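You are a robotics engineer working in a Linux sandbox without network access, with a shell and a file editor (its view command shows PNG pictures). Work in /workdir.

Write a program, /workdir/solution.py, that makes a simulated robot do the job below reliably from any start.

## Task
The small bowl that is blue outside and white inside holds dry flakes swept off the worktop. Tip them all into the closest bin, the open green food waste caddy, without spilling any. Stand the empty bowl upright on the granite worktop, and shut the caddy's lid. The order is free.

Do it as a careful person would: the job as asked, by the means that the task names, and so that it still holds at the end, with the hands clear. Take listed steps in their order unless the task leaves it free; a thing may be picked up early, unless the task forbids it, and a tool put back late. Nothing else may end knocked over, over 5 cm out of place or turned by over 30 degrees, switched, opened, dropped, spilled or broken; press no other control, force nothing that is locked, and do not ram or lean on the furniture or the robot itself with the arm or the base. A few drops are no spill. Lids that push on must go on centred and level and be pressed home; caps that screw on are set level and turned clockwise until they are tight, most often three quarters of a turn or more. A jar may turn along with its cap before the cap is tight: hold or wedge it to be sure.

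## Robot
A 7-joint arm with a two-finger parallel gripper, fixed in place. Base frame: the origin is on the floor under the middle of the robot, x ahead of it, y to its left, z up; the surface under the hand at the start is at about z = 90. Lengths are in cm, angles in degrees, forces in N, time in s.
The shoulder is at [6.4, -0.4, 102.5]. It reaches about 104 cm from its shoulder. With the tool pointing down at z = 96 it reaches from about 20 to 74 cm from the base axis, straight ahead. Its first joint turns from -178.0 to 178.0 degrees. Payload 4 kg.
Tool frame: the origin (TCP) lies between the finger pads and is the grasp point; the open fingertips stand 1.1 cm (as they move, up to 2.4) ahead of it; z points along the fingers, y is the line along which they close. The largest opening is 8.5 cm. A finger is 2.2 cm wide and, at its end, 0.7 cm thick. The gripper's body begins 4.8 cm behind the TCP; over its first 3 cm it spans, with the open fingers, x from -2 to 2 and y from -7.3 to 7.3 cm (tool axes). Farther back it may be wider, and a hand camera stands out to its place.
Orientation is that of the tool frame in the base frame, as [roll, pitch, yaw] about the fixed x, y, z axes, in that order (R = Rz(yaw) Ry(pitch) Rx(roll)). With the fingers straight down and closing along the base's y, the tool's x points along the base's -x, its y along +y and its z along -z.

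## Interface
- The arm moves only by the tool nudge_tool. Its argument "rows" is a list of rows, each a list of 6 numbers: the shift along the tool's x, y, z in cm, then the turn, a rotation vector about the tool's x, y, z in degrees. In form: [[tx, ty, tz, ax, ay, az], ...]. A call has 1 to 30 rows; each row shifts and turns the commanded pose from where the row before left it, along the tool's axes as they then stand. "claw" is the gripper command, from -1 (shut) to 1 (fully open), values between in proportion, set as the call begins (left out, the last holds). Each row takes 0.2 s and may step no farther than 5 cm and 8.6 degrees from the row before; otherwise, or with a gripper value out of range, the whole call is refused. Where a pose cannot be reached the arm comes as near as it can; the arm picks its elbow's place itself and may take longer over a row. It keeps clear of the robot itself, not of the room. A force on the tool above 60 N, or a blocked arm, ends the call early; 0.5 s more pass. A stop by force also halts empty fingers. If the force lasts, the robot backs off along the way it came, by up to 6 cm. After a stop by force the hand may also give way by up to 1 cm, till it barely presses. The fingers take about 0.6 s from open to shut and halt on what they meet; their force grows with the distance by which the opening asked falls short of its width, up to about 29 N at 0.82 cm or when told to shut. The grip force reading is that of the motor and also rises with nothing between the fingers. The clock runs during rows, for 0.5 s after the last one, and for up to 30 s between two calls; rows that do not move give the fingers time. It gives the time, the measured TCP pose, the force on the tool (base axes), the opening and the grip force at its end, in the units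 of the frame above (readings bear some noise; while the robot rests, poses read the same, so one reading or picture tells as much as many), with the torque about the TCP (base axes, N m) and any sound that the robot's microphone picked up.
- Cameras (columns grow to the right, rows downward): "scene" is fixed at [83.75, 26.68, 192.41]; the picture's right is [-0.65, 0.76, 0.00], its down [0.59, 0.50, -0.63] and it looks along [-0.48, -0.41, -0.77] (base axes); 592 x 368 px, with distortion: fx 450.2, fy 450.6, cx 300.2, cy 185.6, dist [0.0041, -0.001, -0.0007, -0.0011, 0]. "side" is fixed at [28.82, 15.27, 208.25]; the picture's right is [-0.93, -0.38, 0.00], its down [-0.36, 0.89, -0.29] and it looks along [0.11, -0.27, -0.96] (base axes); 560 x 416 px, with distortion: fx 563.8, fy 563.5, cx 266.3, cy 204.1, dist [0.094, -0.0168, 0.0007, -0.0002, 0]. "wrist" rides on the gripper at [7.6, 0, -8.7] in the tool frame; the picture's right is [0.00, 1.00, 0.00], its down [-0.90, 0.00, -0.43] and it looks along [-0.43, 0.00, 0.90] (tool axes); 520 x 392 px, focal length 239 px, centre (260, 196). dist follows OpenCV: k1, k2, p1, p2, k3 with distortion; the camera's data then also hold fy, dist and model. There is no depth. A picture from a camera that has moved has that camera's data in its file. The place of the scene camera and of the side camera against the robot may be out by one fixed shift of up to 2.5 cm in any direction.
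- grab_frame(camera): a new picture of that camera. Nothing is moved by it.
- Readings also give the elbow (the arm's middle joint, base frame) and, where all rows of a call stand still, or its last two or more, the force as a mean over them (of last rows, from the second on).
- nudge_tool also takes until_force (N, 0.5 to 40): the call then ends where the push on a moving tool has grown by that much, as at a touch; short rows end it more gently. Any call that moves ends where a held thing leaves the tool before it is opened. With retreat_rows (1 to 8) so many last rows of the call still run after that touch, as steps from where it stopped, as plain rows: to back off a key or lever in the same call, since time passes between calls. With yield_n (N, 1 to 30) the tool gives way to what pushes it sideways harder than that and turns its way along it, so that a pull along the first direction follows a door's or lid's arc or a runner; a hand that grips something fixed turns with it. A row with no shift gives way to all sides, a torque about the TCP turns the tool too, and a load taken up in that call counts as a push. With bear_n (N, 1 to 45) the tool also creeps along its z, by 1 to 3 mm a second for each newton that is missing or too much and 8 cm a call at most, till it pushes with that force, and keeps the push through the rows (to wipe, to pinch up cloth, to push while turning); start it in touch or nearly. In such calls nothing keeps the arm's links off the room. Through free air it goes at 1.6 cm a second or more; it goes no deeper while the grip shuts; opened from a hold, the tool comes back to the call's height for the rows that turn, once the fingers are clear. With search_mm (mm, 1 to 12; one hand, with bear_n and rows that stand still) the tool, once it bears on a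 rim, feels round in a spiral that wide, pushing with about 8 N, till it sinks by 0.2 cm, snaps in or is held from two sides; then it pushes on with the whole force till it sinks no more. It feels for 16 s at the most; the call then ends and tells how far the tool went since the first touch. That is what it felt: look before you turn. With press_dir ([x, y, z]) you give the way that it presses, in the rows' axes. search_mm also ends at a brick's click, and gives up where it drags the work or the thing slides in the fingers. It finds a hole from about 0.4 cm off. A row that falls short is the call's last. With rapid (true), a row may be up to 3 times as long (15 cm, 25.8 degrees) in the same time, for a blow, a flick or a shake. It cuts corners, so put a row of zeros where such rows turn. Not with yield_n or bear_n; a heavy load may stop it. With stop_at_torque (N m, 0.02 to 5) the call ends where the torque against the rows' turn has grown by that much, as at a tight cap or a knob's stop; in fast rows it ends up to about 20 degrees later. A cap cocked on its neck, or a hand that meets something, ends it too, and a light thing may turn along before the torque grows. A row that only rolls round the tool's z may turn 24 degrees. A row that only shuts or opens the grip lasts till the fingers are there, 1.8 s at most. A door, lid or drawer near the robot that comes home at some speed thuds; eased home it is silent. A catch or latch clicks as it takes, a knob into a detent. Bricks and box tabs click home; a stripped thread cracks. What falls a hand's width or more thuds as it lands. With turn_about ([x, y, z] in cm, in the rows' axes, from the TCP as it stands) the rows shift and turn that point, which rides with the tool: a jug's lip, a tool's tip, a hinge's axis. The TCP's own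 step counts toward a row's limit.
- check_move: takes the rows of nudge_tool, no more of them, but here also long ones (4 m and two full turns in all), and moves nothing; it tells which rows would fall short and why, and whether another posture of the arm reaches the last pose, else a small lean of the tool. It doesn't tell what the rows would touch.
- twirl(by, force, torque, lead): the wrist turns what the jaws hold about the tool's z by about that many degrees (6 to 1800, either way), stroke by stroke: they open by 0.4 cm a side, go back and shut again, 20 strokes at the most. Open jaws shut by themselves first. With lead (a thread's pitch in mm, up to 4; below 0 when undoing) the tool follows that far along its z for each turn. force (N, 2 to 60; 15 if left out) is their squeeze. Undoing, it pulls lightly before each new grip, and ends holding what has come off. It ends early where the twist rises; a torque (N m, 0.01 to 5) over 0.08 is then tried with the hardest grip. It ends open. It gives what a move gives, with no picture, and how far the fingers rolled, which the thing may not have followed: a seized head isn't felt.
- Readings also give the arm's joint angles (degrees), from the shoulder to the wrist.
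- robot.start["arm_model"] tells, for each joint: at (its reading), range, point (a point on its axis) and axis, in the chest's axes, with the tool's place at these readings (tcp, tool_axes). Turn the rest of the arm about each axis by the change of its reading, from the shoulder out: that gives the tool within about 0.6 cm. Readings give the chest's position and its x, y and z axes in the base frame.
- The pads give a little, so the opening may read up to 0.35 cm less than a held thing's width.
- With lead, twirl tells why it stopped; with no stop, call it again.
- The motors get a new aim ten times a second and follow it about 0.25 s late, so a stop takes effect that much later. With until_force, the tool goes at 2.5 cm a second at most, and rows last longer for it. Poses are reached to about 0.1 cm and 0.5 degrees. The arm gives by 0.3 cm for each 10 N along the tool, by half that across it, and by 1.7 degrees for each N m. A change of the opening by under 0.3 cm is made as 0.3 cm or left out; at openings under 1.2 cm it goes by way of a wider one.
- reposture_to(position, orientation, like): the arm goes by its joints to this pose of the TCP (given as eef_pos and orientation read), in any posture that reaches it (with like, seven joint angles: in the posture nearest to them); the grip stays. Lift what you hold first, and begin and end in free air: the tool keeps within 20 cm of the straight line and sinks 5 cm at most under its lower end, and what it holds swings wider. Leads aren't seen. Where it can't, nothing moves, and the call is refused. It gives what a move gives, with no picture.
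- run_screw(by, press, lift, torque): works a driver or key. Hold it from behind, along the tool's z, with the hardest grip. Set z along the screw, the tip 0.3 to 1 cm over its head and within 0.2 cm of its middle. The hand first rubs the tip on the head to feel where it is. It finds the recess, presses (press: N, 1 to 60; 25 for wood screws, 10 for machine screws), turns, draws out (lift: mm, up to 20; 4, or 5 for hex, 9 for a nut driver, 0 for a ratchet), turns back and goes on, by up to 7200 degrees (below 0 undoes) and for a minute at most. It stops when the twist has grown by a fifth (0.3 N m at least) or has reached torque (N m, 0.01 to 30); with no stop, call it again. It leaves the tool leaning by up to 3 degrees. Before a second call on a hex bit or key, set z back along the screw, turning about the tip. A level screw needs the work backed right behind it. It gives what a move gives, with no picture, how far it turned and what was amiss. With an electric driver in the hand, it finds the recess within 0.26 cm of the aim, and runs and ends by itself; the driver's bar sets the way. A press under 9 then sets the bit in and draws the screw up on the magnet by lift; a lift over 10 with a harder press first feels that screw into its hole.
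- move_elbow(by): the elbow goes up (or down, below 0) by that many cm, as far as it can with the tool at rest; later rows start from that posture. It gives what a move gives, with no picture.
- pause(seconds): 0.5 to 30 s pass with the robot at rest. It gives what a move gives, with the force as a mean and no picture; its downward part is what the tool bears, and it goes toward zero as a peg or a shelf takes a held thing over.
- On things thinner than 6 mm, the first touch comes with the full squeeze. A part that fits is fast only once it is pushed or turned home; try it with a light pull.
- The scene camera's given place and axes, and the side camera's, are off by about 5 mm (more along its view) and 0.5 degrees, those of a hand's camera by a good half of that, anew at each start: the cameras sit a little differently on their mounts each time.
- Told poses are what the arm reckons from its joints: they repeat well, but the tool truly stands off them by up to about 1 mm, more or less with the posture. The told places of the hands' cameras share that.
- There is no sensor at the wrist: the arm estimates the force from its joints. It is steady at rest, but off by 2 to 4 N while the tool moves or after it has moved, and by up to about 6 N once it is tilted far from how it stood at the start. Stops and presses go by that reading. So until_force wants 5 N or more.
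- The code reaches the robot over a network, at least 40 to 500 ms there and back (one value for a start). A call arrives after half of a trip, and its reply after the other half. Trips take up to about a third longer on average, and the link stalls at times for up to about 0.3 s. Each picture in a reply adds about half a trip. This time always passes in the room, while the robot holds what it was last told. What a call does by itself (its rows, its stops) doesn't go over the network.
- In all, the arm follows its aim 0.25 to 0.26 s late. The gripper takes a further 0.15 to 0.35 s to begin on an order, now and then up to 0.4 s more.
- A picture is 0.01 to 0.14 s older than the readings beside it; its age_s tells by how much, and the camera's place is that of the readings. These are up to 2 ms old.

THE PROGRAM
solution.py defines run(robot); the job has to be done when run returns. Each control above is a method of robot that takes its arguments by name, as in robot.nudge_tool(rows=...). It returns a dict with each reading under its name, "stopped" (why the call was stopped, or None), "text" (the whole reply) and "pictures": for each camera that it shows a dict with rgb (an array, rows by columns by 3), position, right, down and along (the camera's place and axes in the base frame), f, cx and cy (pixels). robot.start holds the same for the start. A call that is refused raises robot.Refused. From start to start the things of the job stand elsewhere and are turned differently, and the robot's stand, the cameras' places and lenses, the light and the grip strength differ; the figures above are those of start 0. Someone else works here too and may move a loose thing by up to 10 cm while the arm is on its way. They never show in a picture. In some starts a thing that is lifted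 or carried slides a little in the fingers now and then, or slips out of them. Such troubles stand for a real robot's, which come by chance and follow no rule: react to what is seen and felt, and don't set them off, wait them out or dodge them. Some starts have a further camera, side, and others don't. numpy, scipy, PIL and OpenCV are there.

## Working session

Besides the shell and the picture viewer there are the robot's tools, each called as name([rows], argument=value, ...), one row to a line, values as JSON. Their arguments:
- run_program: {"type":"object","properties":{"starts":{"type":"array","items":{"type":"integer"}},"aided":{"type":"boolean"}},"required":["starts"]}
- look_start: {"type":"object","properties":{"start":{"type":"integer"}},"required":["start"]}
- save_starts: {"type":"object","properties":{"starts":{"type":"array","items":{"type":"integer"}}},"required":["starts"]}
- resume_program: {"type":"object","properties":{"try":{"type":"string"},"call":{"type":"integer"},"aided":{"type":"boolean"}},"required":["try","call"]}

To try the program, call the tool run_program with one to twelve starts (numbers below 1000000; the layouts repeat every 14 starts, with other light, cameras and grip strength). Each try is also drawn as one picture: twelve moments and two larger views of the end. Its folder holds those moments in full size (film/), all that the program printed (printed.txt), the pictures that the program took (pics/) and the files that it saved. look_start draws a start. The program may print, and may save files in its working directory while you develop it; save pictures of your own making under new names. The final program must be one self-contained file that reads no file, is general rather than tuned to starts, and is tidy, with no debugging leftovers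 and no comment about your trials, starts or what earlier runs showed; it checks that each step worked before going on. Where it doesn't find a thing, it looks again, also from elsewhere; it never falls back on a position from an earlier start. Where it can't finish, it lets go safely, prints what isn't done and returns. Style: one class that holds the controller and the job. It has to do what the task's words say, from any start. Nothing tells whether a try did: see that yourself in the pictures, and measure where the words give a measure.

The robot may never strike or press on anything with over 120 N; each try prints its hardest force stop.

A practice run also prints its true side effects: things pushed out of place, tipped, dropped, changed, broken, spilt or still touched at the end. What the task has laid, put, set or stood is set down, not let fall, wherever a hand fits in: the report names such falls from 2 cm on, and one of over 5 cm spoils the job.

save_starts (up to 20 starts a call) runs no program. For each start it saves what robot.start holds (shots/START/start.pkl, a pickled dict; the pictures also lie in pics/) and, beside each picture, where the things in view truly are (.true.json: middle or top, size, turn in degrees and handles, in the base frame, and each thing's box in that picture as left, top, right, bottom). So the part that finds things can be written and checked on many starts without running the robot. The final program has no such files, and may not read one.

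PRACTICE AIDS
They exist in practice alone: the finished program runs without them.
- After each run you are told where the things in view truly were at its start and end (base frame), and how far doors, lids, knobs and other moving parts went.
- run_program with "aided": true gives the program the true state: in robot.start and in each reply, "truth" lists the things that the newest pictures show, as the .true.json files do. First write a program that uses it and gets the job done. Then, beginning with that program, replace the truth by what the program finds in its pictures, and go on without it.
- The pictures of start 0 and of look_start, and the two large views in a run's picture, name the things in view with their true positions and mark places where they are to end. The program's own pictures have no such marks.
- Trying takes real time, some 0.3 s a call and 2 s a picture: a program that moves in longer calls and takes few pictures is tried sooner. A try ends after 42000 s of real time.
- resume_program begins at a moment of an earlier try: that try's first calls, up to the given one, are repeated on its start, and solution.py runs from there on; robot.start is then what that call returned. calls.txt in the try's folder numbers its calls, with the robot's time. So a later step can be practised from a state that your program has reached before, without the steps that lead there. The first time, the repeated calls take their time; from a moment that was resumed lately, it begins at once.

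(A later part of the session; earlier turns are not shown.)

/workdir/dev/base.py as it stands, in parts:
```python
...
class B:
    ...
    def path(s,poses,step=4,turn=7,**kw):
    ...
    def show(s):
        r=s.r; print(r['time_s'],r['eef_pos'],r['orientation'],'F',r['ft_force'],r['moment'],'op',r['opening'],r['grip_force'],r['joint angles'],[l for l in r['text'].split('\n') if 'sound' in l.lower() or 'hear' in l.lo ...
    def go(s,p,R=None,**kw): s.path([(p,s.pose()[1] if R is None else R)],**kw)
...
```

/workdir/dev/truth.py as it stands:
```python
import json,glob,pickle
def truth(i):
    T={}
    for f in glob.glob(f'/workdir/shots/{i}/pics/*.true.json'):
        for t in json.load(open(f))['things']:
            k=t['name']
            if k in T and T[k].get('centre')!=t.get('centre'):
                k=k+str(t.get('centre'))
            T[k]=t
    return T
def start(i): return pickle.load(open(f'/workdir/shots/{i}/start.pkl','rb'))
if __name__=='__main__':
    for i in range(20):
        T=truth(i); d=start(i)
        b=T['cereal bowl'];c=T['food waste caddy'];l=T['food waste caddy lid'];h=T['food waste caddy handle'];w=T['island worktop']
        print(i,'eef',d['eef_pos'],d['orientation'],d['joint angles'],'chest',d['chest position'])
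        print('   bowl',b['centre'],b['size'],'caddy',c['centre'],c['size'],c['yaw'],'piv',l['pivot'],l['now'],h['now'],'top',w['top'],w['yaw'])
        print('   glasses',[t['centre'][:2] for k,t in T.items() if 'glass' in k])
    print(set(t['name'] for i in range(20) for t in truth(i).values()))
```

View /workdir/dev/m.png

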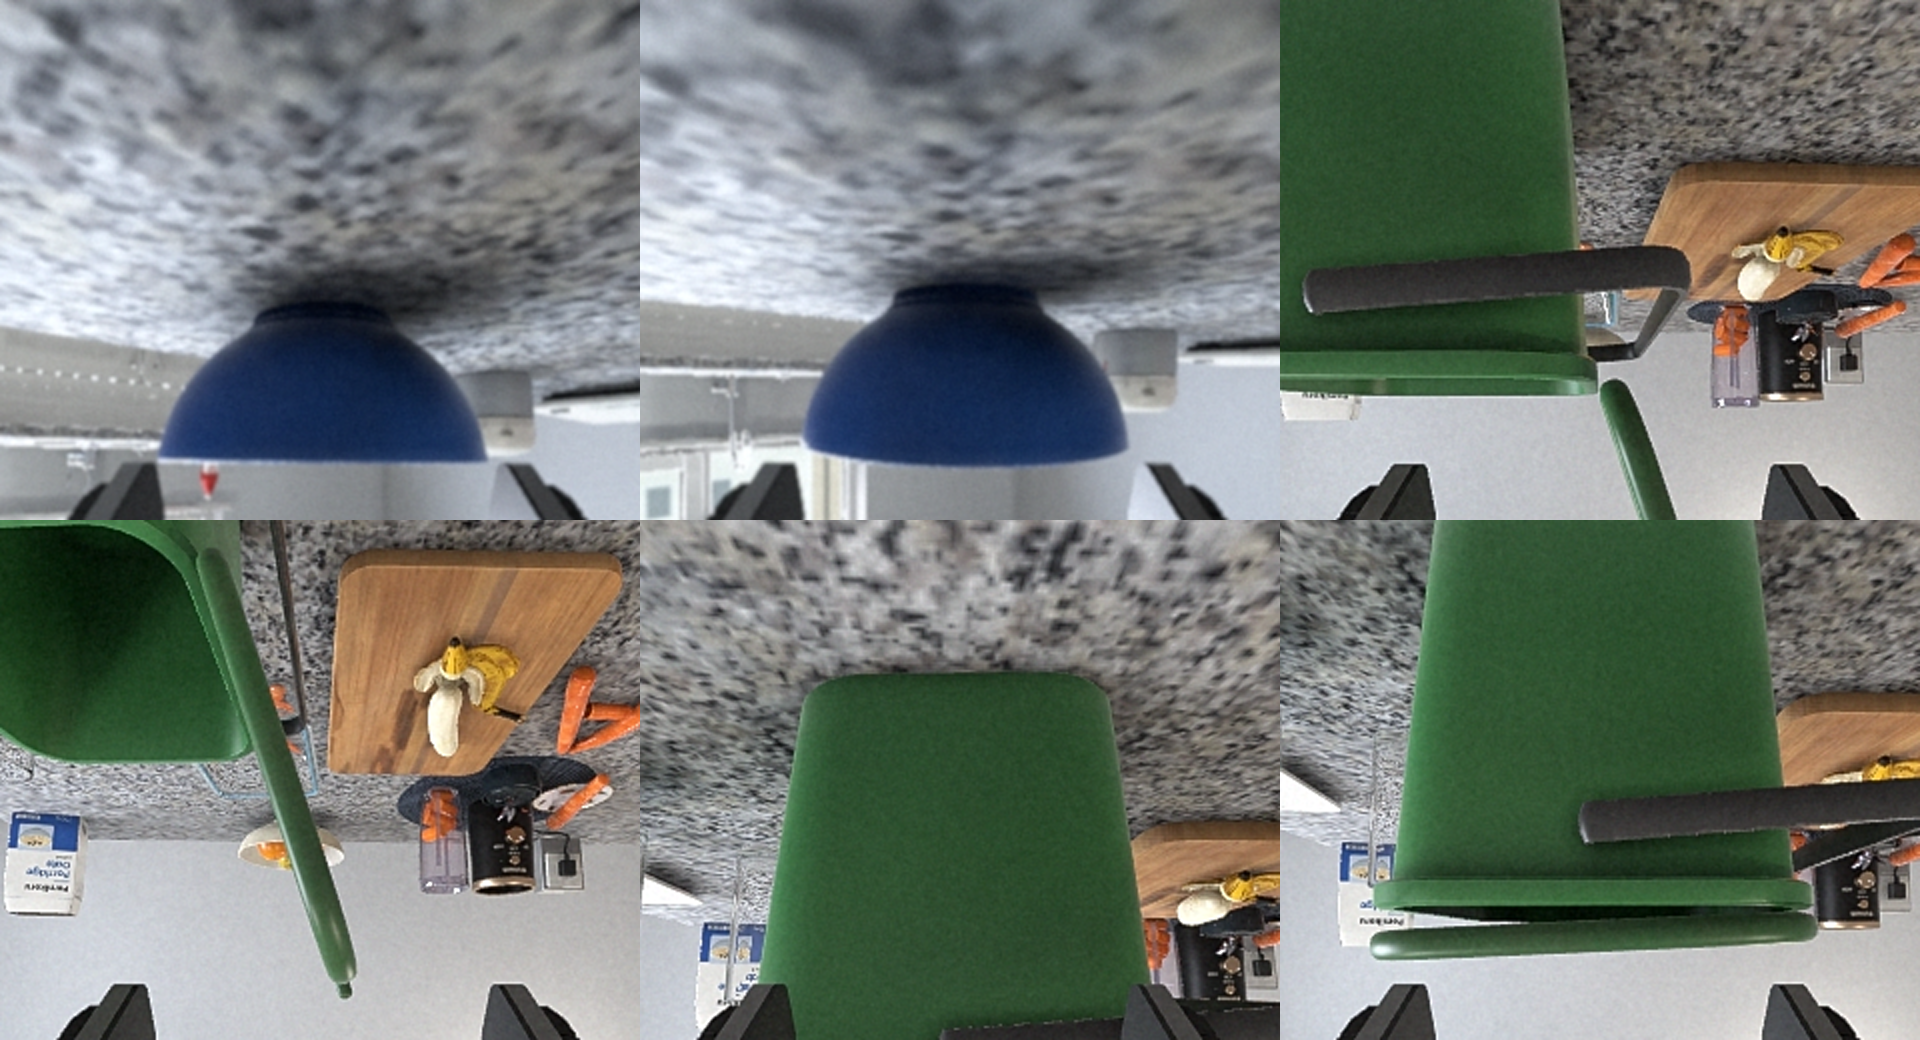

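```bash
cd /workdir && sed -n 12,17p runs/004_start7/calls.txt | cut -c1-300; cat > dev/prof.py <<'E'
import pickle,cv2,numpy as np
A=pickle.load(open('runs/004_start6/log.pkl','rb'))
def proj(c,P):
    d=np.asarray(P,float)-c['position']; z=d@c['along']
    return np.stack([c['cx']+c['f']*(d@c['right'])/z,c['cy']+c.get('fy',c['f'])*(d@c['down'])/z],-1)
for l in (A[1],A[4]):
    c=l['pic']; im=c['rgb'].astype(np.float32); blue=(im[...,2]-im[...,0])/(im[...,2]+im[...,0]+1)
    b=np.array([70.7,-50.5,0]); v=b-c['position']; v[2]=0; D=np.linalg.norm(v); v/=D; t=np.cross([0,0,1],v)
    for z in np.arange(90,97.6,.4):
        out=[]
        for sg in(1,-1):
            r=np.arange(0,9,.02); P=b+[0,0,z]+r[:,None]*(sg*t*np.sqrt(1-(r/D)**2)[:,None]-v*(r/D)[:,None])
            uv=proj(c,P).astype(np.float32)-.5; s=cv2.remap(blue,uv[None,:,0],uv[None,:,1],1)[0]
            out.append(r[np.argmax(s<.17)])
        print(round(z-90,1),np.round(out,2),np.mean(out).round(2))
E
python3 dev/prof.py
```

```text
12 18.9 s nudge_tool
13 19.8 s nudge_tool
14 20.6 s nudge_tool
15 21.7 s nudge_tool
16 23.1 s nudge_tool
17 24.0 s nudge_tool
0.0 [3.42 3.14] 3.28
0.4 [3.06 2.98] 3.02
0.8 [3.9  3.56] 3.73
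1.2 [4.32 4.02] 4.17
1.6 [4.78 4.6 ] 4.69
2.0 [5.14 5.04] 5.09
2.4 [5.54 5.4 ] 5.47
2.8 [5.88 5.7 ] 5.79
3.2 [6.14 5.92] 6.03
3.6 [6.38 6.18] 6.28
4.0 [6.62 6.42] 6.52
4.4 [6.82 6.6 ] 6.71
4.8 [7.   6.76] 6.88
5.2 [7.12 6.9 ] 7.01
5.6 [7.22 7.02] 7.12
6.0 [7.26 7.08] 7.17
6.4 [7.34 7.18] 7.26
6.8 [0. 0.] 0.0
7.2 [0. 0.] 0.0
0.0 [3.48 3.1 ] 3.29
0.4 [3.44 3.14] 3.29
0.8 [3.62 3.3 ] 3.46
1.2 [4.08 3.76] 3.92
1.6 [4.46 4.26] 4.36
2.0 [4.86 4.86] 4.86
2.4 [5.26 5.3 ] 5.28
2.8 [5.7 5.6] 5.65
3.2 [6.04 5.9 ] 5.97
3.6 [6.34 6.14] 6.24
4.0 [6.6 6.4] 6.5
4.4 [6.8 6.6] 6.7
4.8 [6.94 6.78] 6.86
5.2 [7.08 6.9 ] 6.99
5.6 [7.2 7. ] 7.1
6.0 [7.3  7.08] 7.19
6.4 [7.32 7.04] 7.18
6.8 [7.26 6.84] 7.05
7.2 [6.52 5.76] 6.14
```

```bash
cd /workdir && cat > dev/cadshape.py <<'E'
import sys; sys.path.insert(0,'dev')
from truth import *
import cv2,numpy as np
def proj(c,P):
    d=np.asarray(P,float)-c['position']; z=d@c['along']
    return np.stack([c['cx']+c['f']*(d@c['right'])/z,c['cy']+c.get('fy',c['f'])*(d@c['down'])/z],-1)-.5
def rr(a,b,r,z):
    t=np.radians(np.concatenate([np.linspace(k*90,k*90+90,6) for k in range(4)])); sx=np.repeat([1,-1,-1,1],6); sy=np.repeat([1,1,-1,-1],6)
    return np.stack([sx*(a-r)+r*np.cos(t),sy*(b-r)+r*np.sin(t),t*0+z],-1)
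A=pickle.load(open('runs/003_start4/log.pkl','rb'));B=pickle.load(open('runs/004_start7/log.pkl','rb'));C=pickle.load(open('runs/002_start0/log.pkl','rb'))
ims=[]
for i,l in [(4,A[13]),(4,A[14]),(7,B[1]),(7,B[2]),(0,C[0]),(0,C[9])]:
    T=truth(i); c=np.array(T['food waste caddy']['centre']); c[2]=90; a=np.radians(T['food waste caddy']['yaw']-90)
    R=np.array([[np.cos(a),-np.sin(a),0],[np.sin(a),np.cos(a),0],[0,0,1]])
    im=cv2.resize(l['pic']['rgb'][...,::-1],None,fx=1.5,fy=1.5)
    t=np.radians(108); Q=np.array([[np.cos(t),0,-np.sin(t)],[0,1,0],[np.sin(t),0,np.cos(t)]])
    for P in [rr(9.5,10.8,3.6,18.8),rr(9.5,10.8,3.6,17.8),rr(7.2,8.4,2.8,0),(rr(9.5,10.8,3.6,.6)+[9.5,0,0])@Q.T+[-9.5,0,18.9],(rr(.6,3,.2,.5)+[19.5,0,0])@Q.T+[-9.5,0,18.9]]:
        cv2.polylines(im,[((proj(l['pic'],P@R.T+c)+.5)*1.5*16-8).astype(np.int32)],True,(0,0,255),1,cv2.LINE_AA,4)
    ims.append(im[:480])
cv2.imwrite('dev/m.png',np.vstack([np.hstack(ims[i:i+2]) for i in (0,2,4)]))
# mast from two-view rays
def ray(c,u,v): return c['position'], c['along']+c['right']*(u-c['cx'])/c['f']+c['down']*(v-c['cy'])/c['f']
def tri(L):
    M=np.zeros((3,3));b=np.zeros(3)
    for o,d in L:
        d=d/np.linalg.norm(d); P=np.eye(3)-np.outer(d,d); M+=P;b+=P@o
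    return np.linalg.solve(M,b)
S=lambda i:start(i)['pictures']['scene']
print('mast foot',tri([ray(S(0),458,238),ray(S(2),533,287),ray(S(3),493,245),ray(S(12),475,322),ray(S(11),530,278)]))
print('head',tri([ray(S(4),170,25),ray(S(8),560,27),ray(S(12),552,22)]))
E
python3 dev/cadshape.py
```

```text
mast foot [-6.36828532 16.17613931 74.889307  ]
head [ -0.57345831  13.42786552 154.20232379]
```

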